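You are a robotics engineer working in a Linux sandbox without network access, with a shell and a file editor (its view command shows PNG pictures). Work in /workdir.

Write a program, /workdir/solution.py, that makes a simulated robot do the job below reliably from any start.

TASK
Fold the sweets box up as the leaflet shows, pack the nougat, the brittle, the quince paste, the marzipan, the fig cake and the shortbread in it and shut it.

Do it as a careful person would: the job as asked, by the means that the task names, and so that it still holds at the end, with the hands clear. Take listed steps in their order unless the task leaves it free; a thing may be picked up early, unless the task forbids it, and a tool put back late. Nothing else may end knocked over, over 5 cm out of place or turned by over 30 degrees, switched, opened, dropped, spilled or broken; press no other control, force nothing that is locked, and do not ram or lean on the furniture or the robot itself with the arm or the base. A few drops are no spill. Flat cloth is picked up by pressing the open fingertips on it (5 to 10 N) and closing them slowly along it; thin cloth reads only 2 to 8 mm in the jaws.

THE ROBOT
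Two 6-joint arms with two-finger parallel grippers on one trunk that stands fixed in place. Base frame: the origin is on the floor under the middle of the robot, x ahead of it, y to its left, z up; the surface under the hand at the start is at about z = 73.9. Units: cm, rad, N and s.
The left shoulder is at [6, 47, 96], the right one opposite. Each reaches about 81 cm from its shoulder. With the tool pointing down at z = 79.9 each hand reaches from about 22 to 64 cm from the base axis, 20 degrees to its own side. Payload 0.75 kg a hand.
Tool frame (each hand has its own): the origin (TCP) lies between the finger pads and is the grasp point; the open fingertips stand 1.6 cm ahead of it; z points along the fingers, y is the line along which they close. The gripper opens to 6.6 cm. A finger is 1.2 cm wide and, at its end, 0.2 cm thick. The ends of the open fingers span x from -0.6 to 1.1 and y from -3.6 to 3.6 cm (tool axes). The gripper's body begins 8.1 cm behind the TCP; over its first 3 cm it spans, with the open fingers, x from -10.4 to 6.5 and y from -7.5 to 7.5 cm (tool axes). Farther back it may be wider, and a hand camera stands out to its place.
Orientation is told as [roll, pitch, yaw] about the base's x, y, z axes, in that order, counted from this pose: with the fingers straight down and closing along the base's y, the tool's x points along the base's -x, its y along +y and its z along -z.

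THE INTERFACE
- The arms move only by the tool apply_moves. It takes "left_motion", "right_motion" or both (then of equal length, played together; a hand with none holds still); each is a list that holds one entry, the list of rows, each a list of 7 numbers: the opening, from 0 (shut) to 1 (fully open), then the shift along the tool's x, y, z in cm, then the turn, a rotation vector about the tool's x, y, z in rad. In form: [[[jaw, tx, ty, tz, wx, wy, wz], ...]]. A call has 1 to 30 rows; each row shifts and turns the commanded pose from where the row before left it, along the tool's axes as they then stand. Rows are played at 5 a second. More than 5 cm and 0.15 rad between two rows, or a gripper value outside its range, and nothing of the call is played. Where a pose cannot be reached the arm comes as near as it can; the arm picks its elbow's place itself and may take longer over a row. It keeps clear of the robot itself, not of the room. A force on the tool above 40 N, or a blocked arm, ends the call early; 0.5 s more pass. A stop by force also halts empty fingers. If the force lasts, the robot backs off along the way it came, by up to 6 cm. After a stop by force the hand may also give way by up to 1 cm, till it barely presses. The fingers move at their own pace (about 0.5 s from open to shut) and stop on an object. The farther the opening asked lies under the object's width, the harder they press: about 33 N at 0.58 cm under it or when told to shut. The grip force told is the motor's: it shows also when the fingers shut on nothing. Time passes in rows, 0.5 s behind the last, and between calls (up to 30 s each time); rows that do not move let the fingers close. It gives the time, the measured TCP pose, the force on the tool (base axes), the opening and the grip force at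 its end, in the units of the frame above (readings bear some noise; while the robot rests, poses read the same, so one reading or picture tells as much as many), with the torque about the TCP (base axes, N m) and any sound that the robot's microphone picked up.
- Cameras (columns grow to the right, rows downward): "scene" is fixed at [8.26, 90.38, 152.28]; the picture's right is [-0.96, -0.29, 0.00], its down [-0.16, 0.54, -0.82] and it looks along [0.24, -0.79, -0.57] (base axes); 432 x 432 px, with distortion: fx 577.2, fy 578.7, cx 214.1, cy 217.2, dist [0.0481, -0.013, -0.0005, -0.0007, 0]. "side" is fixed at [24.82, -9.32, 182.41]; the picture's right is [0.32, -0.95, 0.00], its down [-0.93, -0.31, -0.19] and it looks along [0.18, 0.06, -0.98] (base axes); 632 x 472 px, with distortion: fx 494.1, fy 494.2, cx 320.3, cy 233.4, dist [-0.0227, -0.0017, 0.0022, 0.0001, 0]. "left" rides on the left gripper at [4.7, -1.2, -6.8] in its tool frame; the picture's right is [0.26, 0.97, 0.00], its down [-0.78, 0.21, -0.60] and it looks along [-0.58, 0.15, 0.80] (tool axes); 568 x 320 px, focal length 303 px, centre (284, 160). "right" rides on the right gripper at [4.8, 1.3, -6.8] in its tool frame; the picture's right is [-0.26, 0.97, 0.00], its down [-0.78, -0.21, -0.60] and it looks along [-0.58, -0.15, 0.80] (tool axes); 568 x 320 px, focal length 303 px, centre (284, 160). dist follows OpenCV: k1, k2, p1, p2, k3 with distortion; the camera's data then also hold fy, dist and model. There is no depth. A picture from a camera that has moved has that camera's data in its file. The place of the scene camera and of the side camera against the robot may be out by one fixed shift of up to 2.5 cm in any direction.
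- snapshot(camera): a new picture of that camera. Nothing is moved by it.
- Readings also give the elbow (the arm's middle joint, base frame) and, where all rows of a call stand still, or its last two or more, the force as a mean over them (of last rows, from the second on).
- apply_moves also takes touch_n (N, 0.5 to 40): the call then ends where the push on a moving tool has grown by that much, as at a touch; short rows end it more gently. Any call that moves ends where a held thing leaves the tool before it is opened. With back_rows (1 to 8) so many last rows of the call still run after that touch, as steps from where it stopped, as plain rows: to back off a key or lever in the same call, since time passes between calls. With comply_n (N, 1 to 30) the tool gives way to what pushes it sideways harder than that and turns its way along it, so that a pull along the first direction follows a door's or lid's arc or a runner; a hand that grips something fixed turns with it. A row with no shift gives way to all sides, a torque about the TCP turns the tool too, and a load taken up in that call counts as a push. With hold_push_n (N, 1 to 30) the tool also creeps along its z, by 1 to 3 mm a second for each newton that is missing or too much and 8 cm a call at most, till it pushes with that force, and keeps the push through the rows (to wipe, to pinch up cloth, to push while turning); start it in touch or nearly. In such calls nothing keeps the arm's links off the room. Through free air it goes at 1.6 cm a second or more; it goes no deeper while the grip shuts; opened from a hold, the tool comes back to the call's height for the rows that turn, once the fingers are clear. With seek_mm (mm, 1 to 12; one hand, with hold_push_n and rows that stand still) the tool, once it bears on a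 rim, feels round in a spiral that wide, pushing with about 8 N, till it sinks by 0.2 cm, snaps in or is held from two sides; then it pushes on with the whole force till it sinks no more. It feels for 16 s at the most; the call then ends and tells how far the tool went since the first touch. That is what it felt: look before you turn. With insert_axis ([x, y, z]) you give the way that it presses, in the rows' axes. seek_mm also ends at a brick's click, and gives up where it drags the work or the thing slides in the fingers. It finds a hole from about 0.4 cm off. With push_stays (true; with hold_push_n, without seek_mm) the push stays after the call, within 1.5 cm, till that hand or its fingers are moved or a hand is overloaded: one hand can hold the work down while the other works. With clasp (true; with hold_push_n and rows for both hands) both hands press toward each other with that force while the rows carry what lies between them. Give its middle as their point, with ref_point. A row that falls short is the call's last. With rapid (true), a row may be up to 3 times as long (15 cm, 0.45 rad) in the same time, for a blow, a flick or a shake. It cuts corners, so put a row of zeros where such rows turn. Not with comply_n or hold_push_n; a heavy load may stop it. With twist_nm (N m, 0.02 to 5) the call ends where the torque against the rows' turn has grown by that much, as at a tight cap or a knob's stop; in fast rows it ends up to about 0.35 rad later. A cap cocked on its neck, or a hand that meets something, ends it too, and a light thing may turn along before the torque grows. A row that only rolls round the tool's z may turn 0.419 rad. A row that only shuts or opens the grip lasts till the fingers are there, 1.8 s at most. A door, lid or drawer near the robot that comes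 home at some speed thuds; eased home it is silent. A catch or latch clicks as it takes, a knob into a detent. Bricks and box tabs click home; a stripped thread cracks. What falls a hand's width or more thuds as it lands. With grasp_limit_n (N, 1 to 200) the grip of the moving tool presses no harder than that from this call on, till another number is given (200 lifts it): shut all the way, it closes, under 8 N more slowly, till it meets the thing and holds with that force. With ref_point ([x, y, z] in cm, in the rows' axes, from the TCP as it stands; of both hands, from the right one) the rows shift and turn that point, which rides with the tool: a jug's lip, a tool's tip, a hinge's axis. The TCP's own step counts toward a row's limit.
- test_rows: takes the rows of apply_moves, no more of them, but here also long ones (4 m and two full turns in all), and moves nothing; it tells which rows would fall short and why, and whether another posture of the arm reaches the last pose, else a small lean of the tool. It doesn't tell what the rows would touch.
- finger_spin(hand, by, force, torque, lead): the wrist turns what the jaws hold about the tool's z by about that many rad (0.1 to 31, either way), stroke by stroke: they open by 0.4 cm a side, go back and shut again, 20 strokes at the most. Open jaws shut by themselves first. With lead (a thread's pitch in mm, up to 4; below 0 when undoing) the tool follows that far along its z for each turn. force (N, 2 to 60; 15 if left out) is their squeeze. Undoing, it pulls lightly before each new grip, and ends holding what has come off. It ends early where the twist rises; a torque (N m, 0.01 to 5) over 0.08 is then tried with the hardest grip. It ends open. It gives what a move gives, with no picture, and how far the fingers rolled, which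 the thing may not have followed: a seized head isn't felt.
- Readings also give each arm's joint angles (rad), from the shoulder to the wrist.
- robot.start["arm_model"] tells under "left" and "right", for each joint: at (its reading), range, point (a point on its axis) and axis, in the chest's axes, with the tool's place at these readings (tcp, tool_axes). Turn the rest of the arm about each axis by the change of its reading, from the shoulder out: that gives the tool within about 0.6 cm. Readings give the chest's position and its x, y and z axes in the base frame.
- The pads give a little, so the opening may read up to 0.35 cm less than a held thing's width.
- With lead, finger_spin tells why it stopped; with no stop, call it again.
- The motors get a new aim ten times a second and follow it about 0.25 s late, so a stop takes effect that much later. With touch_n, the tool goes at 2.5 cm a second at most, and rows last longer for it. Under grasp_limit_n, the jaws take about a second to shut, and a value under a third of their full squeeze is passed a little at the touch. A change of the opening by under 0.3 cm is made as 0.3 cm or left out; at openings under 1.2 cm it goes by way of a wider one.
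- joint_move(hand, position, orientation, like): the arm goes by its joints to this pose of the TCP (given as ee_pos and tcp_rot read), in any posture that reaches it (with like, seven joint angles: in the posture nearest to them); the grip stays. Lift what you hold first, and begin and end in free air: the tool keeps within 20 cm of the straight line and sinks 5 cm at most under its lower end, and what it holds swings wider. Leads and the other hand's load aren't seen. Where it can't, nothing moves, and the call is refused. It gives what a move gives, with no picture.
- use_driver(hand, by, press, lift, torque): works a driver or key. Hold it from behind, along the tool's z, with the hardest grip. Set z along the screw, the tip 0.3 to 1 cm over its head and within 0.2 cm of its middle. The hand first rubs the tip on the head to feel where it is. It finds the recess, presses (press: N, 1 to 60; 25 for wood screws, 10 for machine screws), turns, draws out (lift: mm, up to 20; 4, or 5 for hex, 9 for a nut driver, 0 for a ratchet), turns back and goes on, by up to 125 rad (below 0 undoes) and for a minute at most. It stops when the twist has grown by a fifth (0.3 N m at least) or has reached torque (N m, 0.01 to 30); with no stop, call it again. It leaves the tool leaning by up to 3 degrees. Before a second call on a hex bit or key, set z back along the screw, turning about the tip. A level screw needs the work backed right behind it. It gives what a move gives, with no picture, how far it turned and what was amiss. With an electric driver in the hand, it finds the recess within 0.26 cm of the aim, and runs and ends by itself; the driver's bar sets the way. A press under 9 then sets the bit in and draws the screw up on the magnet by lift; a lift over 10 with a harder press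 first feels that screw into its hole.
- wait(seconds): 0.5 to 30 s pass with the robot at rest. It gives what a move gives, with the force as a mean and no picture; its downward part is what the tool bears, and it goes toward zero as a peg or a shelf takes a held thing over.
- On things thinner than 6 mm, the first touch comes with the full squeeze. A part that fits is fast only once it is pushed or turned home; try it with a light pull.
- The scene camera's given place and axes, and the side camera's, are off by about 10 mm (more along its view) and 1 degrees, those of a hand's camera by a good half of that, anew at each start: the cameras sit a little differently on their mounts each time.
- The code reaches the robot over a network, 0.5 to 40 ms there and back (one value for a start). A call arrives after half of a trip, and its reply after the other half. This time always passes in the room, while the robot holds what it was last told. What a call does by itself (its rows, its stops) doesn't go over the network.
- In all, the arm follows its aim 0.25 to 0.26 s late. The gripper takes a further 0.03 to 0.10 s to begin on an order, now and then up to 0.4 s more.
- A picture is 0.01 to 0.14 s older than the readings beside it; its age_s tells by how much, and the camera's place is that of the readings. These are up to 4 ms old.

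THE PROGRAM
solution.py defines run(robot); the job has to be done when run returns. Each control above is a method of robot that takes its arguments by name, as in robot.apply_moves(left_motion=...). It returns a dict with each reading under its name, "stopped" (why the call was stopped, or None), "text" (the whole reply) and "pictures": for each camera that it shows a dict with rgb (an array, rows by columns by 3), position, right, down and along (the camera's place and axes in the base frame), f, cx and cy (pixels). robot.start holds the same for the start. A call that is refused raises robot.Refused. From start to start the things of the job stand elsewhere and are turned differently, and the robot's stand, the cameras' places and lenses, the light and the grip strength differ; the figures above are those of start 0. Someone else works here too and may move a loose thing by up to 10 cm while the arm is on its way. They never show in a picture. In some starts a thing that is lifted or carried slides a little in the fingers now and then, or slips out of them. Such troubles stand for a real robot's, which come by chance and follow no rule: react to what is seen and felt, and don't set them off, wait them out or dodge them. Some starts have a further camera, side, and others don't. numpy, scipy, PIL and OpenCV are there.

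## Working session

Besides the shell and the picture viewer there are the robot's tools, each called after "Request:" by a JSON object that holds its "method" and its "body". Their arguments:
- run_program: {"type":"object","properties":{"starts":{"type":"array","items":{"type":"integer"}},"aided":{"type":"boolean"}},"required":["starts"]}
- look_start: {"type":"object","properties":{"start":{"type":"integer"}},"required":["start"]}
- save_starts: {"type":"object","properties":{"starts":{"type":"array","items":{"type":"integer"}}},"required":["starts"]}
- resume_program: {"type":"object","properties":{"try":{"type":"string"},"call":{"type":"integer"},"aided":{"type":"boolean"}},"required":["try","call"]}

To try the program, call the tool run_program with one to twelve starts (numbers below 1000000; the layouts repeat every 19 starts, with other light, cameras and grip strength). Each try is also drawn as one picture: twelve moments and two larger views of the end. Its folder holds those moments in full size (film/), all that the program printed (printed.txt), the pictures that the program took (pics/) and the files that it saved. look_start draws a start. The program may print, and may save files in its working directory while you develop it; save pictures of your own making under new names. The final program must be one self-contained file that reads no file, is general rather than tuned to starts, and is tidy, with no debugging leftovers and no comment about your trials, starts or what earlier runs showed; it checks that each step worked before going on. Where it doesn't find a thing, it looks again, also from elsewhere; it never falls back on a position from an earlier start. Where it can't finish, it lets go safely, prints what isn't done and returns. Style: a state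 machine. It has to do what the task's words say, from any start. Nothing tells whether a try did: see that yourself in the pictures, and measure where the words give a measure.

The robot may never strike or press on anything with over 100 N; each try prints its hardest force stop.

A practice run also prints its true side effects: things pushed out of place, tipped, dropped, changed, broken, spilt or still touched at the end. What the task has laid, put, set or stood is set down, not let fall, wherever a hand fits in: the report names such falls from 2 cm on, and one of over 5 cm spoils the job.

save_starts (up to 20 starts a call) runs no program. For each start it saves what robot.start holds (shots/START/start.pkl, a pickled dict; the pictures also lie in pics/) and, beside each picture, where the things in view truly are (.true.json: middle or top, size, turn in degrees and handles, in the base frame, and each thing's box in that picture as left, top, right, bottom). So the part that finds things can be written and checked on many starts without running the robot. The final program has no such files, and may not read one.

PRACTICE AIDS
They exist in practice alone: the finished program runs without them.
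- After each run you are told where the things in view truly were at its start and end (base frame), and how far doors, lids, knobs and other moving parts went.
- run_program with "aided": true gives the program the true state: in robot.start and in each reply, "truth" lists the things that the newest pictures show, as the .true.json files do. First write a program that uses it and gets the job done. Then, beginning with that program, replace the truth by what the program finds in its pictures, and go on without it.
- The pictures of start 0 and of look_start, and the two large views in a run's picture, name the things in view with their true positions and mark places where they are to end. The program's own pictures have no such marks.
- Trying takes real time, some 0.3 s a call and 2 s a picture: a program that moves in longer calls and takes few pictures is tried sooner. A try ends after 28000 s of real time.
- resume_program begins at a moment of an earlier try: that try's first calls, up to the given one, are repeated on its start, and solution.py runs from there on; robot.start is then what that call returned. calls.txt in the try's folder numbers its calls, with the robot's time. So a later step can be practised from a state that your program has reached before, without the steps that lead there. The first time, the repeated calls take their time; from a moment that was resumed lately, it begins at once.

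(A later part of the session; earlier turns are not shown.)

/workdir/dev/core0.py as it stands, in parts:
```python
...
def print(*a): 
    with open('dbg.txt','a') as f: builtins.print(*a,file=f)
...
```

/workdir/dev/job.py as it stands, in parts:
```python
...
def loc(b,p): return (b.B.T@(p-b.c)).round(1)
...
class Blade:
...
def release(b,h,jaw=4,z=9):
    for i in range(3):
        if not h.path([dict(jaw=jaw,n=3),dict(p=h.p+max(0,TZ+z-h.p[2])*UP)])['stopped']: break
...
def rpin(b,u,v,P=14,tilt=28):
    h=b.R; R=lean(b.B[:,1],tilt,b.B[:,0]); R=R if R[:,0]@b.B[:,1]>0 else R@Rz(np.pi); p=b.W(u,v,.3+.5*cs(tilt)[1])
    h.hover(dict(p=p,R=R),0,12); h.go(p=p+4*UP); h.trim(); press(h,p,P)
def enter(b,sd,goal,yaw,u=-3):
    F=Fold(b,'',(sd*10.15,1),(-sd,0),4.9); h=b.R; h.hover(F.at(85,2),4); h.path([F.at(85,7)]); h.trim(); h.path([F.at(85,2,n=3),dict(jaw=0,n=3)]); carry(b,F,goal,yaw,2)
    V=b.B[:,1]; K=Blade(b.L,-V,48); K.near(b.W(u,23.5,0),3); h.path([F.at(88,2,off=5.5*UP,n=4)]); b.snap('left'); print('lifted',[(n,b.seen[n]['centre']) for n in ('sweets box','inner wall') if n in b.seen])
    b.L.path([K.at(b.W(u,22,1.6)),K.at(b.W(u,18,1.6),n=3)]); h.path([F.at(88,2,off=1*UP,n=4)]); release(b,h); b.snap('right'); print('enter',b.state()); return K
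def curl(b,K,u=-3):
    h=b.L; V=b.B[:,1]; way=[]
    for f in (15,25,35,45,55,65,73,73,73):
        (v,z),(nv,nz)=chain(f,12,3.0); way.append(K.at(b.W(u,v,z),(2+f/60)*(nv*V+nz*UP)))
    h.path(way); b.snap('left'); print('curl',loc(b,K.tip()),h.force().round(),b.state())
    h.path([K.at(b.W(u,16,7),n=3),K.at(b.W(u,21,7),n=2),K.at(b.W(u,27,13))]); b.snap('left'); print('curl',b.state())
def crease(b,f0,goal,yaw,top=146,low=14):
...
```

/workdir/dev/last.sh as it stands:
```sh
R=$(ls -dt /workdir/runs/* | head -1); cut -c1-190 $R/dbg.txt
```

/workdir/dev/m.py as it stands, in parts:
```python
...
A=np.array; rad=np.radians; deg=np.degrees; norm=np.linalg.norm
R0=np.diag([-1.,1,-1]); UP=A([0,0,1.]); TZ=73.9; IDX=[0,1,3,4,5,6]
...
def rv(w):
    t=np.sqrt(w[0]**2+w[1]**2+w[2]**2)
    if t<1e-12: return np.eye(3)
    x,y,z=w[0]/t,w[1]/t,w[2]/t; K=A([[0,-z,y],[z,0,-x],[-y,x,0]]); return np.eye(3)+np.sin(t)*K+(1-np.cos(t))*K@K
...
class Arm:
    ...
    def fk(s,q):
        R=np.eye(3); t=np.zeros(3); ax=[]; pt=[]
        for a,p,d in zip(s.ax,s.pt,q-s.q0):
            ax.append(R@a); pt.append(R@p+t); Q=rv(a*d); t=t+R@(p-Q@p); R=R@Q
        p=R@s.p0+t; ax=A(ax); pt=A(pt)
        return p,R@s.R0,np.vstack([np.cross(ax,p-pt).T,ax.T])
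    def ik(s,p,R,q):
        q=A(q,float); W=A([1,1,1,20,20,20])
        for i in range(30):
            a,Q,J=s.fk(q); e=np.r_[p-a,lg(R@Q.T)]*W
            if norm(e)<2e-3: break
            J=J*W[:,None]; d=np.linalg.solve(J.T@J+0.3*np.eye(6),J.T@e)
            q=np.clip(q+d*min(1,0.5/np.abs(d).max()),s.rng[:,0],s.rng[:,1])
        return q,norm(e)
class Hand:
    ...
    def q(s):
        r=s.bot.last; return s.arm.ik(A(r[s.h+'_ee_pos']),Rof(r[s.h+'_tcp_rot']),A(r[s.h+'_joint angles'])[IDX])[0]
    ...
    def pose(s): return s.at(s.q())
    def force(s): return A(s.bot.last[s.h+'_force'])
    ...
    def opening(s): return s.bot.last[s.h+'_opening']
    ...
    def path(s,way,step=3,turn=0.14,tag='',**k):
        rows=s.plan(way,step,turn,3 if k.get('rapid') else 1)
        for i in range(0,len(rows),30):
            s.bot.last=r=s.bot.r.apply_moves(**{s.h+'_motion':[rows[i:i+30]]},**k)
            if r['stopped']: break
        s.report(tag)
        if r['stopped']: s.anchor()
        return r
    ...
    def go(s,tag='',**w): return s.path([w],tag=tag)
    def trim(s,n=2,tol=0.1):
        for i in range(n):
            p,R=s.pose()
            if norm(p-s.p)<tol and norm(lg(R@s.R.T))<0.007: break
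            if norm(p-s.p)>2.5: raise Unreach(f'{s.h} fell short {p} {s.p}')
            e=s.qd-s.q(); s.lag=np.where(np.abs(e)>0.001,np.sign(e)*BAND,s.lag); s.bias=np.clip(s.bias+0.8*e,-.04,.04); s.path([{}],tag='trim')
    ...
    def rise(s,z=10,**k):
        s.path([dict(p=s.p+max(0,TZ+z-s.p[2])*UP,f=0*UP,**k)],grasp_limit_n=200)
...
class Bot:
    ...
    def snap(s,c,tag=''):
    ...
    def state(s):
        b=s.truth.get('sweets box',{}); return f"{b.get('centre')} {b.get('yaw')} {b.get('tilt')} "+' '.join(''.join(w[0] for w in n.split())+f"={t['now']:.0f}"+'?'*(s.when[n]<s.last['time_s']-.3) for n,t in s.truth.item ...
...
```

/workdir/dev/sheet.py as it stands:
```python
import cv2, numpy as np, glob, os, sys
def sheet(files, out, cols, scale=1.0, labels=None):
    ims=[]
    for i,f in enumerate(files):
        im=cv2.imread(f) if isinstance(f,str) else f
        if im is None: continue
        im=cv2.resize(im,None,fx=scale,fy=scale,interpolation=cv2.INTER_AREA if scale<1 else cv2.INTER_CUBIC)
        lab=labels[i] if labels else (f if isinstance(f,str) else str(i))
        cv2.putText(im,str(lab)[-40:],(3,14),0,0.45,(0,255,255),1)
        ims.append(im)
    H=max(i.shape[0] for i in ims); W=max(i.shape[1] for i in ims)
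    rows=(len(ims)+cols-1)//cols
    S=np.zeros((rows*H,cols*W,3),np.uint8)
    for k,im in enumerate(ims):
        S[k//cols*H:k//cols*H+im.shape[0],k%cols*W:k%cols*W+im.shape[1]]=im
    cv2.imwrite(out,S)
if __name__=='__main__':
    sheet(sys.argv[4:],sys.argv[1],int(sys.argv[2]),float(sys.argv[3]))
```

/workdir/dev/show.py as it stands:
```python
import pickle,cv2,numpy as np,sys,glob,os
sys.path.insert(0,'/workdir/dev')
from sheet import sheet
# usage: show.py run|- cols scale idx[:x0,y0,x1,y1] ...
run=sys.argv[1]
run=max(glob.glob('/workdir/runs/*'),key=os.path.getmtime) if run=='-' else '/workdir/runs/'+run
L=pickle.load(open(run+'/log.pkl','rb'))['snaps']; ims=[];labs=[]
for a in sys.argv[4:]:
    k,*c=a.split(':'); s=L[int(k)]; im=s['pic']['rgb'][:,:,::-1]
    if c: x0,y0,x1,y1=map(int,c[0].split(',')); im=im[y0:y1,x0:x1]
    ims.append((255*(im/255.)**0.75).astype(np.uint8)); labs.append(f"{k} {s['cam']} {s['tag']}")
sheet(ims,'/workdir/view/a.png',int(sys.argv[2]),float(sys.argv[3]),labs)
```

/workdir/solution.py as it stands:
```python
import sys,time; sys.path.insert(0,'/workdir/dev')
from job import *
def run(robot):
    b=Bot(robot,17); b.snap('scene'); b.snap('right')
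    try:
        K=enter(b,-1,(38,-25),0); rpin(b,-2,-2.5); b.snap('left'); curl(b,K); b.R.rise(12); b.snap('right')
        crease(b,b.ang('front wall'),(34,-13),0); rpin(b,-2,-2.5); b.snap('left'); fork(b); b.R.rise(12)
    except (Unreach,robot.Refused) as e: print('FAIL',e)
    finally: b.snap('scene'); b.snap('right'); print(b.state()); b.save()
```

```bash
cd /workdir; cat > dev/fake.py <<'E'
"""Kinematic stand-in for the robot: catches python errors and unreachable poses before a real run.
usage: python3 dev/fake.py RUN  (starts from the last snapshot of that run)"""
import sys,pickle,os; sys.path.insert(0,'/workdir/dev')
from m import *
class Fake:
    class Refused(Exception): pass
    def __init__(s,run,k=-1):
        L=pickle.load(open(f'/workdir/runs/{run}/log.pkl','rb')); s.r=dict(L['snaps'][k]['read']); s.T={}
        for x in L['snaps'][:k]+[L['snaps'][k]]: s.T.update(x['truth'])
        s.pic=L['snaps'][k]['pic']; s.arm={h:Arm(L['model'][h]) for h in('left','right')}; s.q={h:A(s.r[h+'_joint angles'])[IDX] for h in s.arm}; s.start=s.out(); s.worst={}
    def out(s):
        for h,a in s.arm.items():
            p,R,_=a.fk(s.q[h]); s.r[h+'_ee_pos']=list(p); s.r[h+'_tcp_rot']=list(Rot.from_matrix(R@R0).as_euler('xyz')); s.r[h+'_joint angles']=list(np.insert(s.q[h],2,0))
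        return dict(s.r,stopped=None,text='',pictures={c:s.pic for c in('left','right','scene','side')},truth=list(s.T.values()))
    def apply_moves(s,left_motion=None,right_motion=None,**k):
        for h,mo in(('left',left_motion),('right',right_motion)):
            if not mo: continue
            assert 1<=len(mo[0])<=30; p,R,_=s.arm[h].fk(s.q[h])
            for r in mo[0]: p=p+R@r[1:4]; R=R@rv(r[4:]); s.q[h],e=s.arm[h].ik(p,R,s.q[h]); s.r[h+'_opening']=round(max(.19,r[0]*6.6),2)
        s.r['time_s']+=.5+.2*len((left_motion or right_motion)[0]); return s.out()
    def joint_move(s,hand,position,orientation,like):
        s.q[hand]=A(like)[IDX]; s.r['time_s']+=3; return s.out()
    def wait(s,seconds): s.r['time_s']+=seconds; return s.out()
    def snapshot(s,camera): return s.out()
if __name__=='__main__':
    import runpy; os.makedirs('/tmp/fake',exist_ok=True); os.chdir('/tmp/fake'); open('dbg.txt','w')
    Hand.trim=lambda s,*a,**k:None
    f=Fake(sys.argv[1],int(sys.argv[2]) if sys.argv[2:] else -1); t=f.r['time_s']; runpy.run_path('/workdir/solution.py')['run'](f); print('sim s',f.r['time_s']-t)
E
python3 - <<'E'
s=open('/workdir/solution.py').read()
s=s.replace("        K=enter(b,-1,(38,-25),0); rpin(b,-2,-2.5); b.snap('left'); curl(b,K); b.R.rise(12); b.snap('right')\n","")
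open('/workdir/solution.py','w').write(s)
E
python3 dev/fake.py 061_start17 | cut -c1-100; grep margins /tmp/fake/dbg.txt
```

```text
grip 0.19 [37.9, -25.7, 74.1] 179.0 0 rfe=83 fw=35 wt=1 rs=79 iw=1 lfe=81 ls=79 rbe=81 lbe=77
rolled 0.19 [ 0. -0. -4.] [37.9, -25.7, 74.1] 179.0 0 rfe=83 fw=35 wt=1 rs=79 iw=1 lfe=81 ls=79 rbe=
back [37.9, -25.7, 74.1] 179.0 0 rfe=83 fw=35 wt=1 rs=79 iw=1 lfe=81 ls=79 rbe=81 lbe=77
creased [37.9, -25.7, 74.1] 179.0 0 rfe=83 fw=35 wt=1 rs=79 iw=1 lfe=81 ls=79 rbe=81 lbe=77
fork [-3.9 11.1  4.7] [ 4. -4. -3.] 4.8 0.0 [37.9, -25.7, 74.1] 179.0 0 rfe=83 fw=35 wt=1 rs=79 iw=1
fork [-4.8  8.7  4.4] [ 4. -4. -3.] 4.6 0.0 [37.9, -25.7, 74.1] 179.0 0 rfe=83 fw=35 wt=1 rs=79 iw=1
FAIL left [ 35.06 -16.4   79.  ] 3.88 [61.83 68.67 21.56 16.48 58.37 55.22]
[37.9, -25.7, 74.1] 179.0 0 rfe=83 fw=35 wt=1 rs=79 iw=1 lfe=81 ls=79 rbe=81 lbe=77
sim s 33.19999999999999
margins [-2.7032024641644226, 0.22037054157323333]
```

Request:
{"method": "resume_program", "body": {"try": "061_start17", "call": 317, "aided": true}}

```text
start 17: the program crashed; ended at 390 s after 7 calls; force stops 0; side effects: none; picture: runs/062_start17/film.png
truly, at the start (base frame, cm): sweets box middle [41.2, -15.1, 74.0], turned -179.0 degrees; nougat middle [28.4, 10.8, 74.8], turned 5.0 degrees; sweets box inside top [41.2, -15.3, 74.2], turned -179.0 degrees; brittle middle [29.3, 21.3, 74.8], turned -24.0 degrees; quince paste middle [39.0, 9.9, 74.8], turned -4.0 degrees; marzipan middle [40.4, 23.0, 74.8], turned -30.0 degrees; fig cake middle [56.7, 9.2, 74.8], turned 20.0 degrees; shortbread middle [48.5, 11.5, 74.8], turned 36.0 degrees; sweets box inner wall middle [40.9, 3.0, 74.0], turned to 0.0 degrees (shut 90.0, open 0.0); sweets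 box right side middle [28.6, -15.4, 74.0], turned to 0.0 degrees (shut 90.0, open 0.0); sweets box wall top middle [40.9, 0.3, 74.0], turned to -0.0 degrees (shut 90.0, open 0.0); sweets box right front ear middle [28.4, -2.6, 74.0], turned to -0.0 degrees (shut 90.0, open 0.0); sweets box front wall middle [41.0, -2.5, 74.0], turned to -0.0 degrees (shut 90.0, open 0.0); sweets box right back ear middle [28.8, -27.9, 74.0], turned to 0.0 degrees (shut 90.0, open 0.0); sweets box back wall middle [41.4, -27.8, 74.0], turned to -0.0 degrees (shut 90.0, open 0.0); sweets box left side middle [53.8, -14.9, 74.0], turned to 0.0 degrees (shut 90.0, open 0.0)
truly, at the end (base frame, cm): sweets box middle [37.9, -25.7, 74.1], turned 179.0 degrees; nougat middle [28.4, 10.8, 74.8], turned 5.0 degrees; sweets box inside top [37.9, -25.8, 74.2], turned 179.0 degrees; brittle middle [29.3, 21.3, 74.8], turned -24.0 degrees; quince paste middle [39.0, 9.9, 74.8], turned -4.0 degrees; marzipan middle [40.4, 23.0, 74.8], turned -30.0 degrees; fig cake middle [56.7, 9.2, 74.8], turned 20.0 degrees; shortbread middle [48.5, 11.5, 74.8], turned 36.0 degrees; sweets box right back ear middle [29.9, -35.8, 77.0], turned to 81.3 degrees (shut 90.0, open 0.0); sweets box right side middle [27.3, -25.6, 76.5], turned to 79.3 degrees (shut 90.0, open 0.0); sweets box inner wall middle [38.1, -9.0, 78.8], turned to 1.4 degrees (shut 90.0, open 0.0); sweets box left back ear middle [45.8, -36.2, 77.0], turned to 77.3 degrees (shut 90.0, open 0.0); sweets box back wall middle [37.8, -38.3, 74.1], turned to 0.0 degrees (shut 90.0, open 0.0); sweets box left side middle [48.5, -25.8, 76.5], turned to 78.9 degrees (shut 90.0, open 0.0); sweets box right front ear middle [30.3, -15.4, 77.0],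 turned to 83.3 degrees (shut 90.0, open 0.0); sweets box wall top middle [38.0, -11.2, 77.1], turned to 1.4 degrees (shut 90.0, open 0.0)
truly, parts that move: sweets box inner wall turns from 90 (shut) to 0 (open) degrees: 0 at the start, 0 to 6.3 on the way, 1.4 at the end; sweets box right side turns from 90 (shut) to 0 (open) degrees: 0 at the start, 0 to 86.8 on the way, 79.3 at the end; sweets box wall top turns from 90 (shut) to 0 (open) degrees: -0 at the start, -0.1 to 7.2 on the way, 1.4 at the end; sweets box right front ear turns from 90 (shut) to 0 (open) degrees: -0 at the start, -0 to 86.1 on the way, 83.3 at the end; sweets box front wall turns from 90 (shut) to 0 (open) degrees: -0 at the start, -0 to 75.5 on the way, 35.3 at the end; sweets box right back ear turns from 90 (shut) to 0 (open) degrees: 0 at the start, 0 to 81.4 on the way, 81.3 at the end; sweets box back wall turns from 90 (shut) to 0 (open) degrees: -0 at the start, -0 to 2.5 on the way, 0 at the end; sweets box left side turns from 90 (shut) to 0 (open) degrees: 0 at the start, 0 to 80.7 on the way, 78.9 at the end
[37.9, -25.7, 74.1] 179.0 0 rbe=81 rs=79 iw=1 lbe=77 ls=79 rfe=83 wt=1
Traceback (most recent call last):
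  File "solution.py", line 6, in run
    crease(b,b.ang('front wall'),(34,-13),0); rpin(b,-2,-2.5); b.snap('left'); fork(b); b.R.rise(12)
    ~~~~~~^^^^^^^^^^^^^^^^^^^^^^^^^^^^^^^^^^
  File "/workdir/dev/job.py", line 190, in crease
    for sg in (1,-1): m.append(h.margin([at(f0,62)]+rollw()))
                                         ~~^^^^^^^
  File "/workdir/dev/job.py", line 186, in at
    c_,B_=pose or (c,B); V=B_[:,1]; (v,z),_=chain(fw,psi-fw,s); d=V*cs(psi)[0]+UP*cs(psi)[1]; n=-V*cs(psi)[1]+UP*cs(psi)[0]
                                                     ~~~^~~
TypeError: unsupported operand type(s) for -: 'int' and 'NoneType'
```

```bash
cd /workdir; sed -i "s/b.ang('front wall')/35/" solution.py; cat solution.py
```

```text
import sys,time; sys.path.insert(0,'/workdir/dev')
from job import *
def run(robot):
    b=Bot(robot,17); b.snap('scene'); b.snap('right')
    try:
        crease(b,35,(34,-13),0); rpin(b,-2,-2.5); b.snap('left'); fork(b); b.R.rise(12)
    except (Unreach,robot.Refused) as e: print('FAIL',e)
    finally: b.snap('scene'); b.snap('right'); print(b.state()); b.save()
```

Request:
{"method": "resume_program", "body": {"try": "061_start17", "call": 317, "aided": true}}

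```text
start 17: the program ran to its end; ended at 391 s after 6 calls; force stops 0; side effects: none; picture: runs/063_start17/film.png
truly, at the start (base frame, cm): sweets box middle [41.2, -15.1, 74.0], turned -179.0 degrees; nougat middle [28.4, 10.8, 74.8], turned 5.0 degrees; sweets box inside top [41.2, -15.3, 74.2], turned -179.0 degrees; brittle middle [29.3, 21.3, 74.8], turned -24.0 degrees; quince paste middle [39.0, 9.9, 74.8], turned -4.0 degrees; marzipan middle [40.4, 23.0, 74.8], turned -30.0 degrees; fig cake middle [56.7, 9.2, 74.8], turned 20.0 degrees; shortbread middle [48.5, 11.5, 74.8], turned 36.0 degrees; sweets box inner wall middle [40.9, 3.0, 74.0], turned to 0.0 degrees (shut 90.0, open 0.0); sweets box right side middle [28.6, -15.4, 74.0], turned to 0.0 degrees (shut 90.0, open 0.0); sweets box wall top middle [40.9, 0.3, 74.0], turned to -0.0 degrees (shut 90.0, open 0.0); sweets box right front ear middle [28.4, -2.6, 74.0], turned to -0.0 degrees (shut 90.0, open 0.0); sweets box front wall middle [41.0, -2.5, 74.0], turned to -0.0 degrees (shut 90.0, open 0.0); sweets box right back ear middle [28.8, -27.9, 74.0], turned to 0.0 degrees (shut 90.0, open 0.0); sweets box back wall middle [41.4, -27.8, 74.0], turned to -0.0 degrees (shut 90.0, open 0.0); sweets box left side middle [53.8, -14.9, 74.0], turned to 0.0 degrees (shut 90.0, open 0.0)
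truly, at the end (base frame, cm): sweets box middle [37.9, -25.7, 74.1], turned 179.0 degrees; nougat middle [28.4, 10.8, 74.8], turned 5.0 degrees; sweets box inside top [37.9, -25.8, 74.2], turned 179.0 degrees; brittle middle [29.3, 21.3, 74.8], turned -24.0 degrees; quince paste middle [39.0, 9.9, 74.8], turned -4.0 degrees; marzipan middle [40.4, 23.0, 74.8], turned -30.0 degrees; fig cake middle [56.7, 9.2, 74.8], turned 20.0 degrees; shortbread middle [48.5, 11.5, 74.8], turned 36.0 degrees; sweets box inner wall middle [38.1, -9.0, 78.8], turned to 1.4 degrees (shut 90.0, open 0.0); sweets box right back ear middle [29.9, -35.8, 77.0], turned to 81.3 degrees (shut 90.0, open 0.0); sweets box right side middle [27.3, -25.6, 76.5], turned to 79.3 degrees (shut 90.0, open 0.0); sweets box left back ear middle [45.8, -36.2, 77.0], turned to 77.3 degrees (shut 90.0, open 0.0); sweets box wall top middle [38.0, -11.2, 77.1], turned to 1.4 degrees (shut 90.0, open 0.0); sweets box back wall middle [37.8, -38.3, 74.1], turned to 0.0 degrees (shut 90.0, open 0.0); sweets box left side middle [48.5, -25.8, 76.5], turned to 78.9 degrees (shut 90.0, open 0.0); sweets box right front ear middle [30.3, -15.4, 77.0], turned to 83.3 degrees (shut 90.0, open 0.0)
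truly, parts that move: sweets box inner wall turns from 90 (shut) to 0 (open) degrees: 0 at the start, 0 to 1.4 on the way, 1.4 at the end; sweets box right side turns from 90 (shut) to 0 (open) degrees: 0 at the start, 0 to 79.3 on the way, 79.3 at the end; sweets box wall top turns from 90 (shut) to 0 (open) degrees: -0 at the start, -0 to 1.4 on the way, 1.4 at the end; sweets box right front ear turns from 90 (shut) to 0 (open) degrees: -0 at the start, -0 to 83.3 on the way, 83.3 at the end; sweets box front wall turns from 90 (shut) to 0 (open) degrees: -0 at the start, -0 to -0 on the way, -0 at the end; sweets box right back ear turns from 90 (shut) to 0 (open) degrees: 0 at the start, 0 to 81.3 on the way, 81.3 at the end; sweets box back wall turns from 90 (shut) to 0 (open) degrees: -0 at the start, -0 to -0 on the way, 0 at the end; sweets box left side turns from 90 (shut) to 0 (open) degrees: 0 at the start, 0 to 78.9 on the way, 78.9 at the end
FAIL it found no way there; nothing moved
[37.9, -25.7, 74.1] 179.0 0 rbe=81 rs=79 iw=1 lbe=77 ls=79 rfe=83 wt=1
```

```bash
cd /workdir; python3 - <<'E'
s=open('solution.py').read()
s=s.replace("        crease(b,35","        b.L.go(p=b.L.p+[0,18,3]); crease(b,35")
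open('solution.py','w').write(s)
E
python3 dev/fake.py 061_start17 | cut -c1-100 | head -3; cat /tmp/fake/dbg.txt | grep -v snap | cut -c1-60 | head -20
```

```text
grip 0.19 [37.9, -25.7, 74.1] 179.0 0 rfe=83 fw=35 wt=1 rs=79 iw=1 lfe=81 ls=79 rbe=81 lbe=77
rolled 0.19 [ 0. -0. -4.] [37.9, -25.7, 74.1] 179.0 0 rfe=83 fw=35 wt=1 rs=79 iw=1 lfe=81 ls=79 rbe=
back [37.9, -25.7, 74.1] 179.0 0 rfe=83 fw=35 wt=1 rs=79 iw=1 lfe=81 ls=79 rbe=81 lbe=77
391.6 l  [35.1 17.3 92.7] e [-0.2  0.1  0.2] [-0.  -0.4 -0.4
margins [-2.7075214936624064, 0.2193762863899522]
392.3 r  [ 36.1 -27.8  88.4] e [0.2 0.  0.5] [ 0.2 -0.7  0. 
395.3 r jump [38.2 -7.  83.4] e [-0.  -0.1 -0.4] [-0.5  0.2 
397.2 r  [38.3 -9.9 78.4] e [0.1 0.1 0.4] [ 0.5 -0.4 -0.2] F
406.8 r  [ 37.3 -12.7  74.7] e [-0.8 -0.8 -1.9] [-3.3 -0.1  
409.5 r  [ 38.1 -11.3  78. ] e [-0.  -0.  -0.4] [-0.5  0.3 -
411.6 r  [34.   1.3 78. ] e [-0.  -0.1 -0.5] [-0.5  0.2 -0.1
413.3 r  [34.1  1.6 86.7] e [0.1 0.2 0.8] [ 0.6 -0.6 -0.1] F
414.0 r  [34.1  1.6 86.7] e [0.1 0.2 0.8] [ 0.6 -0.6 -0.1] F
417.0 r jump [ 35.8 -28.2  86.2] e [-0.  -0.   0.3] [ 0.2 -0
418.1 r  [ 35.5 -28.3  77.9] e [-0.3 -0.2 -0.5] [-0.3  0.7 -
419.4 r  [ 35.6 -28.7  73.6] e [-0.3 -0.5 -0.8] [-1.5  0.   
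420.3 r  [ 34.9 -29.6  72.7] e [-1.  -1.4 -1.8] [-3.9  0.   
423.0 l  [35.3 -5.8 78.9] e [ 0.  -0.1 -0.4] [ 0.  0. -0.] F
424.9 l  [ 34.2 -14.6  78.6] e [-0.9 -0.2 -0.9] [ 0.7  0.5 -
426.0 l  [ 33.3 -16.9  78.3] e [-1.8 -0.6 -0.9] [ 0.4  0.9 -
```

Request:
{"method": "resume_program", "body": {"try": "061_start17", "call": 317, "aided": true}}

```text
start 17: the program ran to its end; ended at 444 s after 53 calls; force stops 0; side effects: none; picture: runs/064_start17/film.png
truly, at the start (base frame, cm): sweets box middle [41.2, -15.1, 74.0], turned -179.0 degrees; nougat middle [28.4, 10.8, 74.8], turned 5.0 degrees; sweets box inside top [41.2, -15.3, 74.2], turned -179.0 degrees; brittle middle [29.3, 21.3, 74.8], turned -24.0 degrees; quince paste middle [39.0, 9.9, 74.8], turned -4.0 degrees; marzipan middle [40.4, 23.0, 74.8], turned -30.0 degrees; fig cake middle [56.7, 9.2, 74.8], turned 20.0 degrees; shortbread middle [48.5, 11.5, 74.8], turned 36.0 degrees; sweets box inner wall middle [40.9, 3.0, 74.0], turned to 0.0 degrees (shut 90.0, open 0.0); sweets box right side middle [28.6, -15.4, 74.0], turned to 0.0 degrees (shut 90.0, open 0.0); sweets box wall top middle [40.9, 0.3, 74.0], turned to -0.0 degrees (shut 90.0, open 0.0); sweets box right front ear middle [28.4, -2.6, 74.0], turned to -0.0 degrees (shut 90.0, open 0.0); sweets box front wall middle [41.0, -2.5, 74.0], turned to -0.0 degrees (shut 90.0, open 0.0); sweets box right back ear middle [28.8, -27.9, 74.0], turned to 0.0 degrees (shut 90.0, open 0.0); sweets box back wall middle [41.4, -27.8, 74.0], turned to -0.0 degrees (shut 90.0, open 0.0); sweets box left side middle [53.8, -14.9, 74.0], turned to 0.0 degrees (shut 90.0, open 0.0)
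truly, at the end (base frame, cm): sweets box middle [34.3, -13.7, 74.1], turned 180.0 degrees; nougat middle [28.4, 10.8, 74.8], turned 5.0 degrees; sweets box inside top [34.3, -13.9, 74.2], turned 180.0 degrees; brittle middle [29.3, 21.3, 74.8], turned -24.0 degrees; quince paste middle [39.0, 9.9, 74.8], turned -4.0 degrees; marzipan middle [40.4, 23.0, 74.8], turned -30.0 degrees; fig cake middle [56.7, 9.2, 74.8], turned 20.0 degrees; shortbread middle [48.5, 11.5, 74.8], turned 36.0 degrees; sweets box inner wall middle [34.3, -1.3, 80.2], turned to 75.6 degrees (shut 90.0, open 0.0); sweets box right front ear middle [26.5, -3.5, 77.0], turned to 83.3 degrees (shut 90.0, open 0.0); sweets box wall top middle [34.4, -0.1, 78.0], turned to 1.5 degrees (shut 90.0, open 0.0); sweets box front wall middle [34.3, -2.0, 75.9], turned to 48.7 degrees (shut 90.0, open 0.0); sweets box right side middle [23.6, -13.7, 76.5], turned to 78.5 degrees (shut 90.0, open 0.0); sweets box right back ear middle [26.2, -23.9, 77.0], turned to 81.2 degrees (shut 90.0, open 0.0); sweets box left front ear middle [42.2, -3.5, 77.1], turned to 81.5 degrees (shut 90.0, open 0.0); sweets box left back ear middle [42.3, -24.2, 77.0], turned to 77.2 degrees (shut 90.0, open 0.0)
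truly, parts that move: sweets box inner wall turns from 90 (shut) to 0 (open) degrees: 0 at the start, 0 to 131.2 on the way, 75.6 at the end; sweets box right side turns from 90 (shut) to 0 (open) degrees: 0 at the start, 0 to 79.3 on the way, 78.5 at the end; sweets box wall top turns from 90 (shut) to 0 (open) degrees: -0 at the start, -1.8 to 13.8 on the way, 1.5 at the end; sweets box right front ear turns from 90 (shut) to 0 (open) degrees: -0 at the start, -0 to 89.3 on the way, 83.3 at the end; sweets box front wall turns from 90 (shut) to 0 (open) degrees: -0 at the start, -0 to 89 on the way, 48.7 at the end; sweets box right back ear turns from 90 (shut) to 0 (open) degrees: 0 at the start, 0 to 81.3 on the way, 81.2 at the end; sweets box back wall turns from 90 (shut) to 0 (open) degrees: -0 at the start, -0 to -0 on the way, 0 at the end; sweets box left side turns from 90 (shut) to 0 (open) degrees: 0 at the start, 0 to 78.9 on the way, 78.9 at the end
grip 0.24 [37.8, -25.7, 74.1] 179.0 0 rbe=81 rs=79 iw=16 lbe=77? ls=79 rfe=83 wt=14 fw=28 lfe=81
rolled 0.19 [-3. -3.  5.] [37.8, -27.2, 74.1] -179.0 0 rbe=81 rs=79 iw=131 lbe=77? ls=79 rfe=83 wt=9 fw=2 lfe=81
back [37.7, -26.4, 74.4] 178.0 1 rbe=81 rs=79 iw=74 lbe=77? ls=79 rfe=83 wt=2 fw=23 lfe=81
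creased [34.0, -13.4, 74.1] 180.0 0 rbe=81 rs=79 iw=74 lbe=77? ls=79 rfe=83 wt=1 fw=22 lfe=81
fork [-3.3 11.6  5.3] [-7. 18. 14.] 4.9 2.1 [34.1, -13.4, 74.0] 180.0 0 rbe=81 rs=79 iw=102 lbe=77? ls=79? rfe=83 wt=4 fw=42 lfe=81 None []
fork [-3.2  8.8  6.9] [-4. 10. 20.] 4.66 1.4 [34.3, -13.7, 74.0] 180.0 0 rbe=81 rs=78 iw=57 lbe=77? ls=79? rfe=87 wt=-2 fw=79 lfe=87 None []
fork [-3.2  8.1  6.8] [-2.  8. 23.] 4.61 3.9 [34.3, -13.7, 74.0] 180.0 0 rbe=81 rs=78 iw=56 lbe=77? ls=79? rfe=89 wt=-2 fw=86 lfe=88 None []
fork [-3.2  8.4  6.2] [-6. 12. 33.] 4.53 23.4 [34.3, -13.7, 74.0] 180.0 0 rbe=81 rs=78 iw=74 lbe=77? ls=79? rfe=87 fw=80 lfe=87 None []
fork [-3.3  7.7  5.8] [-6. 14. 37.] 4.51 23.2 [34.3, -13.7, 74.0] 180.0 0 rbe=81 rs=78 iw=74 lbe=77? ls=79? rfe=89 fw=89 lfe=89 None []
fork [-3.3  7.7  5.8] [ 1. -3. 36.] 4.51 23.1 [34.3, -13.7, 74.0] 180.0 0 rbe=81 rs=78 iw=75 lbe=77? ls=79? rfe=89 fw=88 lfe=89 None []
released [34.3, -13.7, 74.0] 180.0 0 rbe=81 rs=78 iw=76 lbe=77 ls=79? rfe=83 wt=2 fw=49 lfe=89?
[34.3, -13.7, 74.1] 180.0 0 rbe=81 rs=78 iw=76 lbe=77 ls=79? rfe=83 wt=2 fw=49 lfe=82
```

```bash
cd /workdir; bash dev/last.sh | cut -c1-130 | tail -42
```

```text
     snap 3 right  [37.8, -27.2, 74.1] -179.0 0 rbe=81 rs=79 iw=131 lbe=77? ls=79 rfe=83 wt=9 fw=2 lfe=81
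412.2 r  [ 37.9 -11.5  78.4] e [-0.2 -0.2 -0.1] [ 0.   0.2 -0.8] F [-3. -3.  1.] -1 j 0.19 25.2
     snap 4 right  [37.7, -26.4, 74.4] 178.0 1 rbe=81 rs=79 iw=74 lbe=77? ls=79 rfe=83 wt=2 fw=23 lfe=81
414.4 r  [33.8  1.1 78.3] e [-0.2 -0.3 -0.2] [-0.4  0.1 -0.7] F [-3. -5.  1.] -2 j 0.19 25.2
415.2 r trim [33.8  1.5 78.3] e [-0.2  0.1 -0.1] [0.  0.3 0.1] F [-4. -6.  1.] -1 j 0.19 25.1
417.9 r  [33.7  1.4 85.3] e [-0.3 -0.  -0.6] [-0.3  0.4  0.3] F [ 0.  0. -3.] -2 j 2.99 0.0
     snap 5 right  [34.0, -13.4, 74.1] 180.0 0 rbe=81 rs=79 iw=74 lbe=77? ls=79 rfe=83 wt=1 fw=22 lfe=81
418.9 r  [33.8  1.5 85.7] e [-0.2  0.1 -0.2] [0.1 0.1 0.2] F [ 4.  7. -1.] -1 j 0.0 19.6
420.8 r jump [ 32.1 -15.7  86.2] e [0.1 0.2 0.3] [ 0.4 -0.4  0.1] F [ 4.  3. -2.] -1 j 0.0 19.8
422.1 r  [ 32.2 -15.8  78.5] e [0.2 0.1 0. ] [ 0.5 -0.6 -0. ] F [ 0. -0.  2.] -1 j 0.0 19.6
422.9 r trim [ 32.  -15.9  78.4] e [ 0.  -0.  -0.1] [-0.4  0.   0.1] F [-3. -2.  1.] -2 j 0.0 19.7
424.2 r  [ 32.  -16.   74.4] e [-0.  -0.1 -0. ] [-0.5 -0.2  1.1] F [-4. -3.  8.] -1 j 0.0 19.3
425.2 r  [ 32.  -16.   74.3] e [-0.  -0.1 -0.1] [-1.2 -1.2  2.7] F [-4. -2. 23.] -1 j 0.0 19.5
     snap 6 left  [34.0, -13.4, 74.0] 180.0 0 rbe=81 rs=79 iw=74? lbe=77 ls=79 rfe=83 wt=1? fw=22 lfe=81
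427.2 l  [31.4  6.7 80.3] e [0.4 0.2 0.9] [-0.2 -0.  -0.2] F [-2.  2.  2.] 23 j 4.8 0.1
427.9 l trim [31.1  6.5 79.5] e [ 0.1 -0.   0.2] [-0.1 -0.1 -0.1] F [1. 0. 2.] 22 j 4.8 0.0
428.6 l trim [31.   6.6 79.3] e [ 0.   0.  -0.1] [-0.2 -0.   0. ] F [0. 0. 2.] 22 j 4.8 0.0
430.6 l  [30.8 -1.8 79.2] e [-0.2  0.4 -0.3] [ 0.5  0.7 -0. ] F [-7. 18. 14.] 21 j 4.9 2.1
     snap 7 left  [34.1, -13.4, 74.0] 180.0 0 rbe=81 rs=79 iw=102 lbe=77? ls=79? rfe=83 wt=4 fw=42 lfe=81
     snap 8 right  [34.1, -13.4, 74.0] 180.0 0 rbe=81 rs=79 iw=102 lbe=77? ls=79? rfe=83 wt=4 fw=42 lfe=81
431.8 l  [31.1 -4.9 80.8] e [ 0.1 -0.8  1.6] [-2.6  0.5  1.3] F [-4. 10. 20.] 24 j 4.66 1.4
     snap 9 left  [34.3, -13.7, 74.0] 180.0 0 rbe=81 rs=78 iw=57 lbe=77? ls=79? rfe=87 wt=-2 fw=79 lfe=87
     snap 10 right  [34.3, -13.7, 74.0] 180.0 0 rbe=81 rs=78 iw=57 lbe=77? ls=79? rfe=87 wt=-2 fw=79 lfe=87
433.5 l  [31.1 -5.6 80.7] e [ 0.1 -1.3  2.2] [-3.2  0.2  1.1] F [-2.  8. 23.] 23 j 4.61 3.9
     snap 11 left  [34.3, -13.7, 74.0] 180.0 0 rbe=81 rs=78 iw=56 lbe=77? ls=79? rfe=89 wt=-2 fw=86 lfe=88
     snap 12 right  [34.3, -13.7, 74.0] 180.0 0 rbe=81 rs=78 iw=56 lbe=77? ls=79? rfe=89 wt=-2 fw=86 lfe=88
434.7 l  [31.1 -5.3 80.1] e [ 0.1 -0.9  2.8] [-3.  -0.2  1.2] F [-6. 12. 33.] 21 j 4.53 23.4
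     snap 13 left  [34.3, -13.7, 74.0] 180.0 0 rbe=81 rs=78 iw=74 lbe=77? ls=79? rfe=87 fw=81 lfe=87
     snap 14 right  [34.3, -13.7, 74.0] 180.0 0 rbe=81 rs=78 iw=74 lbe=77? ls=79? rfe=87 fw=80 lfe=87
435.9 l  [31.  -6.  79.7] e [ 0.  -1.7  3.9] [-4.4 -0.4  1.1] F [-6. 14. 37.] 21 j 4.51 23.2
     snap 15 left  [34.3, -13.7, 74.0] 180.0 0 rbe=81 rs=78 iw=74 lbe=77? ls=79? rfe=89 fw=89 lfe=89
     snap 16 right  [34.3, -13.7, 74.0] 180.0 0 rbe=81 rs=78 iw=74 lbe=77? ls=79? rfe=89 fw=89 lfe=89
438.7 l  [31.  -6.  79.7] e [ 0.  -2.4  4.6] [-5.8 -0.8  1.1] F [ 1. -3. 36.] 21 j 4.51 23.1
     snap 17 left  [34.3, -13.7, 74.0] 180.0 0 rbe=81 rs=78 iw=75 lbe=77? ls=79? rfe=89 fw=88 lfe=89
     snap 18 right  [34.3, -13.7, 74.0] 180.0 0 rbe=81 rs=78 iw=75 lbe=77? ls=79? rfe=89 fw=88 lfe=89
     snap 19 scene  [34.3, -13.7, 74.0] 180.0 0 rbe=81 rs=78 iw=75 lbe=77? ls=79? rfe=89 fw=88 lfe=89
441.2 l  [29.8 -3.9 82.5] e [-1.2 -0.4 -1.4] [ 0.3  1.9 -2. ] F [-1.  1. -0.] 6 j 4.0 0.1 stopped in row 6 (left hand): the held t
442.6 l  [28.6 -4.5 82.5] e [-1.3 -0.5 -1.4] [-0.4  2.2 -1.6] F [-1. -0. -2.] 4 j 4.0 0.2
     snap 20 left  [34.3, -13.7, 74.0] 180.0 0 rbe=81 rs=78 iw=76 lbe=77 ls=79? rfe=83 wt=2 fw=49 lfe=89?
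444.0 r  [ 32.2 -15.7  87.5] e [0.2 0.2 1.6] [ 1.4 -1.2 -0.6] F [-1.  0. -3.] -2 j 0.0 19.7
     snap 21 scene  [34.3, -13.7, 74.1] 180.0 0 rbe=81 rs=78 iw=76 lbe=77 ls=79? rfe=83 wt=2 fw=49 lfe=82
     snap 22 right  [34.3, -13.7, 74.1] 180.0 0 rbe=81 rs=78 iw=76 lbe=77 ls=79? rfe=83 wt=2 fw=49 lfe=82
```

```bash
cd /workdir; python3 dev/show.py - 3 0.9 2 3 5 6 7 9 15 16 20
```

```text
(no output)
```

View /workdir/view/a.png

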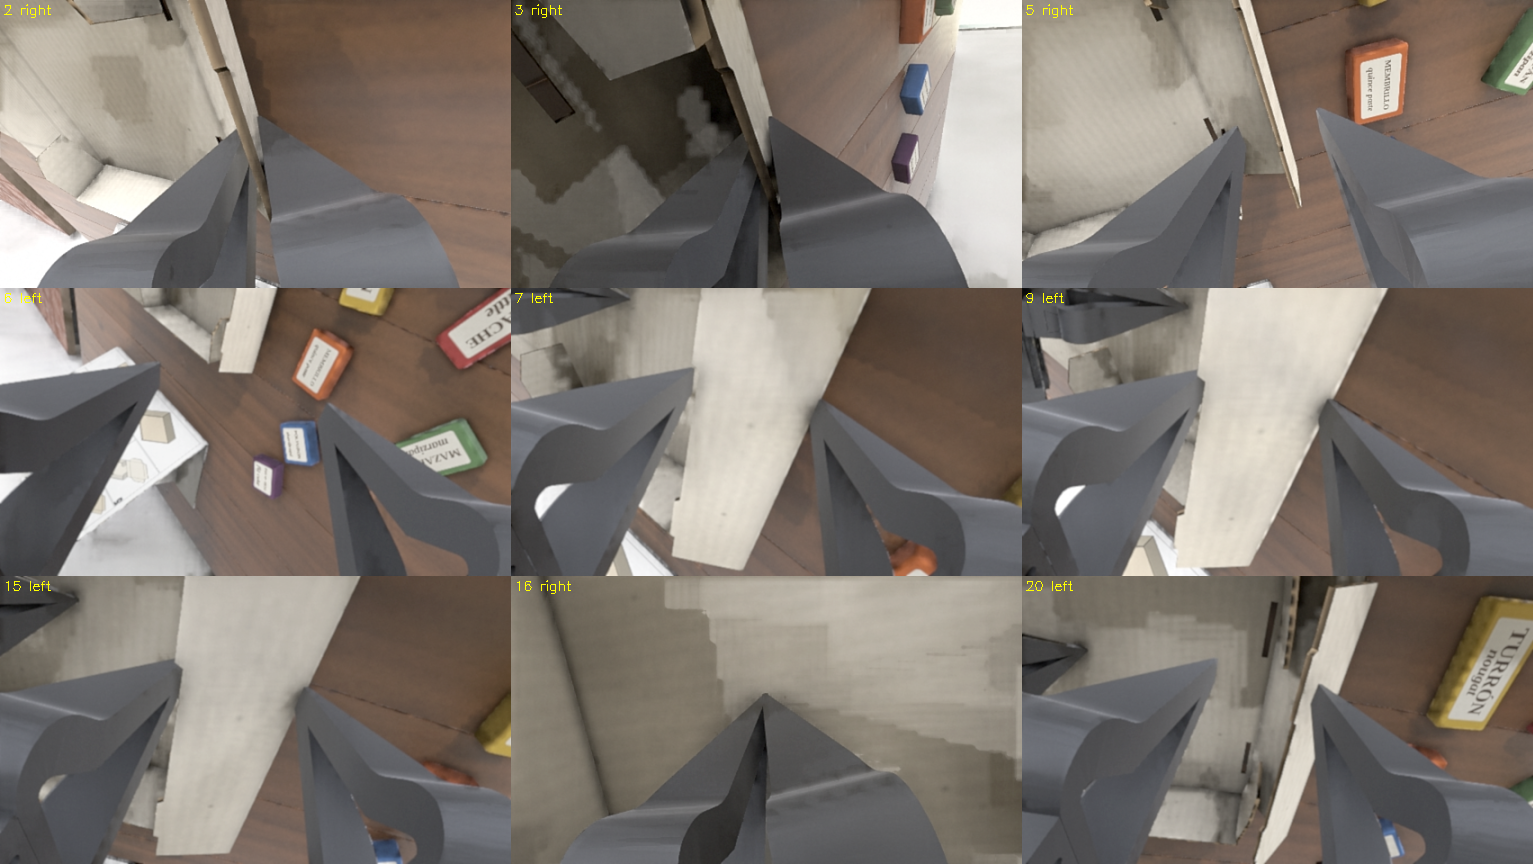

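```bash
cd /workdir; cat >> dev/job.py <<'E'
def sounds(r): return [l for l in r['text'].split('\n') if not l.startswith(('left','right','chest','time_s')) and 'so far' not in l]
def fork(b,u=-3):
    h=b.L; V=b.B[:,1]; c,B=b.c.copy(),b.B.copy()
    def at(v,z,lam,o,fv=0,fz=0,**k):
        K=Blade(h,-V,lam); f=fv*V+fz*UP; r=(o/2+.1)*K.n
        return dict(p=c+B@[u,v,z]+r,R=K.R,jaw=o,f=f,m=np.cross(r,fz*UP)/100-np.cross(r,fv*V)/100,ramp=1,**k)
    h.path([at(19,9,44,6.6),at(18,3.4,44,6.6)]); h.trim()
    for way in ([at(13,3.4,44,6.6,n=3),at(10.8,4,44,6.6,-4,n=4)],[at(10.7,4,44,4.2,-3,-1,n=4)],[at(10.6,3.9,22,3.7,0,-8,n=4)],[at(10.5,3.2,8,3.6,1,-12,n=4)],[at(10.5,1,0,3.5,1,-12,n=4)],[at(10.5,1,0,2,0,-5,n=3),at(10.4,1,0,.9,0,-2,n=3),dict(jaw=0,n=5)]):
        r=h.path(way,grasp_limit_n=200); b.snap('left'); b.snap('right'); print('fork',loc(b,h.pose()[0]),h.force().round(),h.opening(),b.last['left_finger_force'],b.state(),r['stopped'],sounds(r))
    b.snap('scene'); release(b,h,4,10); b.snap('left'); print('released',b.state())
E
python3 - <<'E'
s=open('/workdir/solution.py').read()
s=s.replace("b.L.go(p=b.L.p+[0,18,3]); crease(b,35,(34,-13),0); ","b.L.go(p=b.L.p+[0,10,6]); ")
open('/workdir/solution.py','w').write(s)
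E
python3 dev/fake.py 064_start17 | cut -c1-100; tail -3 runs/064_start17/calls.txt
```

```text
fork [-3.9  7.4  6.4] [ 2. -3. -2.] 6.6 0.0 [34.3, -13.7, 74.1] 180.0 0 rbe=81 rs=78 iw=76 lbe=77 ls
fork [-3.9  8.9  4.8] [ 2. -3. -2.] 4.2 0.0 [34.3, -13.7, 74.1] 180.0 0 rbe=81 rs=78 iw=76 lbe=77 ls
fork [-3.2 10.   2.7] [ 2. -3. -2.] 3.7 0.0 [34.3, -13.7, 74.1] 180.0 0 rbe=81 rs=78 iw=76 lbe=77 ls
fork [-2.8 10.5  1. ] [ 2. -3. -2.] 3.6 0.0 [34.3, -13.7, 74.1] 180.0 0 rbe=81 rs=78 iw=76 lbe=77 ls
fork [-2.9 10.3 -1.3] [ 2. -3. -2.] 3.5 0.0 [34.3, -13.7, 74.1] 180.0 0 rbe=81 rs=78 iw=76 lbe=77 ls
fork [-2.9 10.   1.2] [ 2. -3. -2.] 0.19 0.0 [34.3, -13.7, 74.1] 180.0 0 rbe=81 rs=78 iw=76 lbe=77 l
released [34.3, -13.7, 74.1] 180.0 0 rbe=81 rs=78 iw=76 lbe=77 ls=79 rfe=83 wt=2 fw=49 lfe=82
[34.3, -13.7, 74.1] 180.0 0 rbe=81 rs=78 iw=76 lbe=77 ls=79 rfe=83 wt=2 fw=49 lfe=82
sim s 22.500000000000057
368 444.0 s apply_moves
369 444.0 s snapshot
370 444.1 s snapshot
```

Request:
{"method": "resume_program", "body": {"try": "064_start17", "call": 368, "aided": true}}

```text
start 17: the program ran to its end; ended at 468 s after 37 calls; force stops 2, the hardest at 42 N; side effects: none; picture: runs/065_start17/film.png
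truly, at the start (base frame, cm): sweets box middle [41.2, -15.1, 74.0], turned -179.0 degrees; nougat middle [28.4, 10.8, 74.8], turned 5.0 degrees; sweets box inside top [41.2, -15.3, 74.2], turned -179.0 degrees; brittle middle [29.3, 21.3, 74.8], turned -24.0 degrees; quince paste middle [39.0, 9.9, 74.8], turned -4.0 degrees; marzipan middle [40.4, 23.0, 74.8], turned -30.0 degrees; fig cake middle [56.7, 9.2, 74.8], turned 20.0 degrees; shortbread middle [48.5, 11.5, 74.8], turned 36.0 degrees; sweets box inner wall middle [40.9, 3.0, 74.0], turned to 0.0 degrees (shut 90.0, open 0.0); sweets box right side middle [28.6, -15.4, 74.0], turned to 0.0 degrees (shut 90.0, open 0.0); sweets box wall top middle [40.9, 0.3, 74.0], turned to -0.0 degrees (shut 90.0, open 0.0); sweets box right front ear middle [28.4, -2.6, 74.0], turned to -0.0 degrees (shut 90.0, open 0.0); sweets box front wall middle [41.0, -2.5, 74.0], turned to -0.0 degrees (shut 90.0, open 0.0); sweets box right back ear middle [28.8, -27.9, 74.0], turned to 0.0 degrees (shut 90.0, open 0.0); sweets box back wall middle [41.4, -27.8, 74.0], turned to -0.0 degrees (shut 90.0, open 0.0); sweets box left side middle [53.8, -14.9, 74.0], turned to 0.0 degrees (shut 90.0, open 0.0)
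truly, at the end (base frame, cm): sweets box middle [34.6, -14.2, 74.1], turned 180.0 degrees; nougat middle [28.4, 10.8, 74.8], turned 5.0 degrees; sweets box inside top [34.6, -14.4, 74.2], turned 180.0 degrees; brittle middle [29.3, 21.3, 74.8], turned -24.0 degrees; quince paste middle [39.0, 9.9, 74.8], turned -4.0 degrees; marzipan middle [40.4, 23.0, 74.8], turned -30.0 degrees; fig cake middle [56.7, 9.2, 74.8], turned 20.0 degrees; shortbread middle [48.5, 11.5, 74.8], turned 36.0 degrees; sweets box inner wall middle [34.7, -2.1, 80.3], turned to 75.9 degrees (shut 90.0, open 0.0); sweets box wall top middle [34.7, -0.8, 78.2], turned to 1.3 degrees (shut 90.0, open 0.0); sweets box right front ear middle [27.0, -4.0, 77.0], turned to 83.3 degrees (shut 90.0, open 0.0); sweets box front wall middle [34.7, -2.5, 76.0], turned to 51.6 degrees (shut 90.0, open 0.0); sweets box left front ear middle [42.4, -4.0, 76.9], turned to 81.5 degrees (shut 90.0, open 0.0); sweets box right side middle [24.1, -14.2, 76.5], turned to 80.2 degrees (shut 90.0, open 0.0); sweets box right back ear middle [26.7, -24.4, 76.9], turned to 81.2 degrees (shut 90.0, open 0.0); sweets box left back ear middle [42.4, -24.7, 76.9], turned to 77.2 degrees (shut 90.0, open 0.0)
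truly, parts that move: sweets box inner wall turns from 90 (shut) to 0 (open) degrees: 0 at the start, 0 to 131.2 on the way, 75.9 at the end; sweets box right side turns from 90 (shut) to 0 (open) degrees: 0 at the start, 0 to 82.1 on the way, 80.2 at the end; sweets box wall top turns from 90 (shut) to 0 (open) degrees: -0 at the start, -1.8 to 13.8 on the way, 1.3 at the end; sweets box right front ear turns from 90 (shut) to 0 (open) degrees: -0 at the start, -0 to 102.8 on the way, 83.3 at the end; sweets box front wall turns from 90 (shut) to 0 (open) degrees: -0 at the start, -0 to 92.2 on the way, 51.6 at the end; sweets box right back ear turns from 90 (shut) to 0 (open) degrees: 0 at the start, 0 to 81.3 on the way, 81.2 at the end; sweets box back wall turns from 90 (shut) to 0 (open) degrees: -0 at the start, -0 to -0 on the way, 0 at the end; sweets box left side turns from 90 (shut) to 0 (open) degrees: 0 at the start, 0 to 78.9 on the way, 77.9 at the end
fork [-2.9  8.1  6.5] [-2.  6.  2.] 6.59 0.1 [34.3, -13.7, 74.0] 180.0 0 iw=76 rfe=87 wt=2 fw=79 rs=78 rbe=81 lfe=86 lbe=77? ls=78? None []
fork [-3.3  8.7  5.6] [2. 0. 2.] 4.19 0.1 [34.3, -13.7, 74.0] 180.0 0 iw=80 rfe=87 wt=2 fw=81 rs=78 rbe=81 lfe=87 lbe=77? ls=78? None []
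fork [-3.2  8.5  4.9] [-4.  1. 12.] 3.81 2.9 [34.3, -13.7, 74.0] 180.0 0 iw=94 rfe=96 wt=3 fw=87 rs=79 rbe=81 lfe=99 lbe=77? ls=78? None []
fork [-3.2  8.2  4.9] [-9.  9. 25.] 3.66 0.0 [34.3, -13.7, 74.0] 180.0 0 iw=92 rfe=103 wt=7 fw=92 rs=82 rbe=81 lfe=107 lbe=77? ls=78? None []
fork [-3.2  8.1  4.9] [ 2. -5.  6.] 3.66 0.1 [34.3, -13.7, 74.0] 180.0 0 iw=94 rfe=102 wt=7 fw=92 rs=82 rbe=81 lfe=104 lbe=77? ls=78? stopped in row 4 (left hand): the force on the tool passed its limit at 42 N (the readings are from after the stop); the commanded pose is now the measured one ['stopped in row 4 (left hand): the force on the tool passed its limit at 42 N (the readings are from after the stop); the commanded pose is now the measured one']
fork [-3.1  8.3  4.9] [-0.  1.  1.] 4.45 0.1 [34.6, -14.2, 74.0] 180.0 0 iw=100 rfe=89 wt=4 fw=89 rs=81 rbe=81 lfe=89 lbe=77? ls=78? stopped in row 5 (left hand): the force on the tool passed its limit at 40 N (the readings are from after the stop); the commanded pose is now the measured one ['stopped in row 5 (left hand): the force on the tool passed its limit at 40 N (the readings are from after the stop); the commanded pose is now the measured one']
released [34.6, -14.2, 74.0] 180.0 0 iw=77 rfe=84 wt=1 fw=52 rs=80 rbe=81 lfe=82 lbe=77? ls=78?
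[34.6, -14.2, 74.1] 180.0 0 iw=76 rfe=83 wt=1 fw=52 rs=80 rbe=81 lfe=82 lbe=77 ls=78?
```

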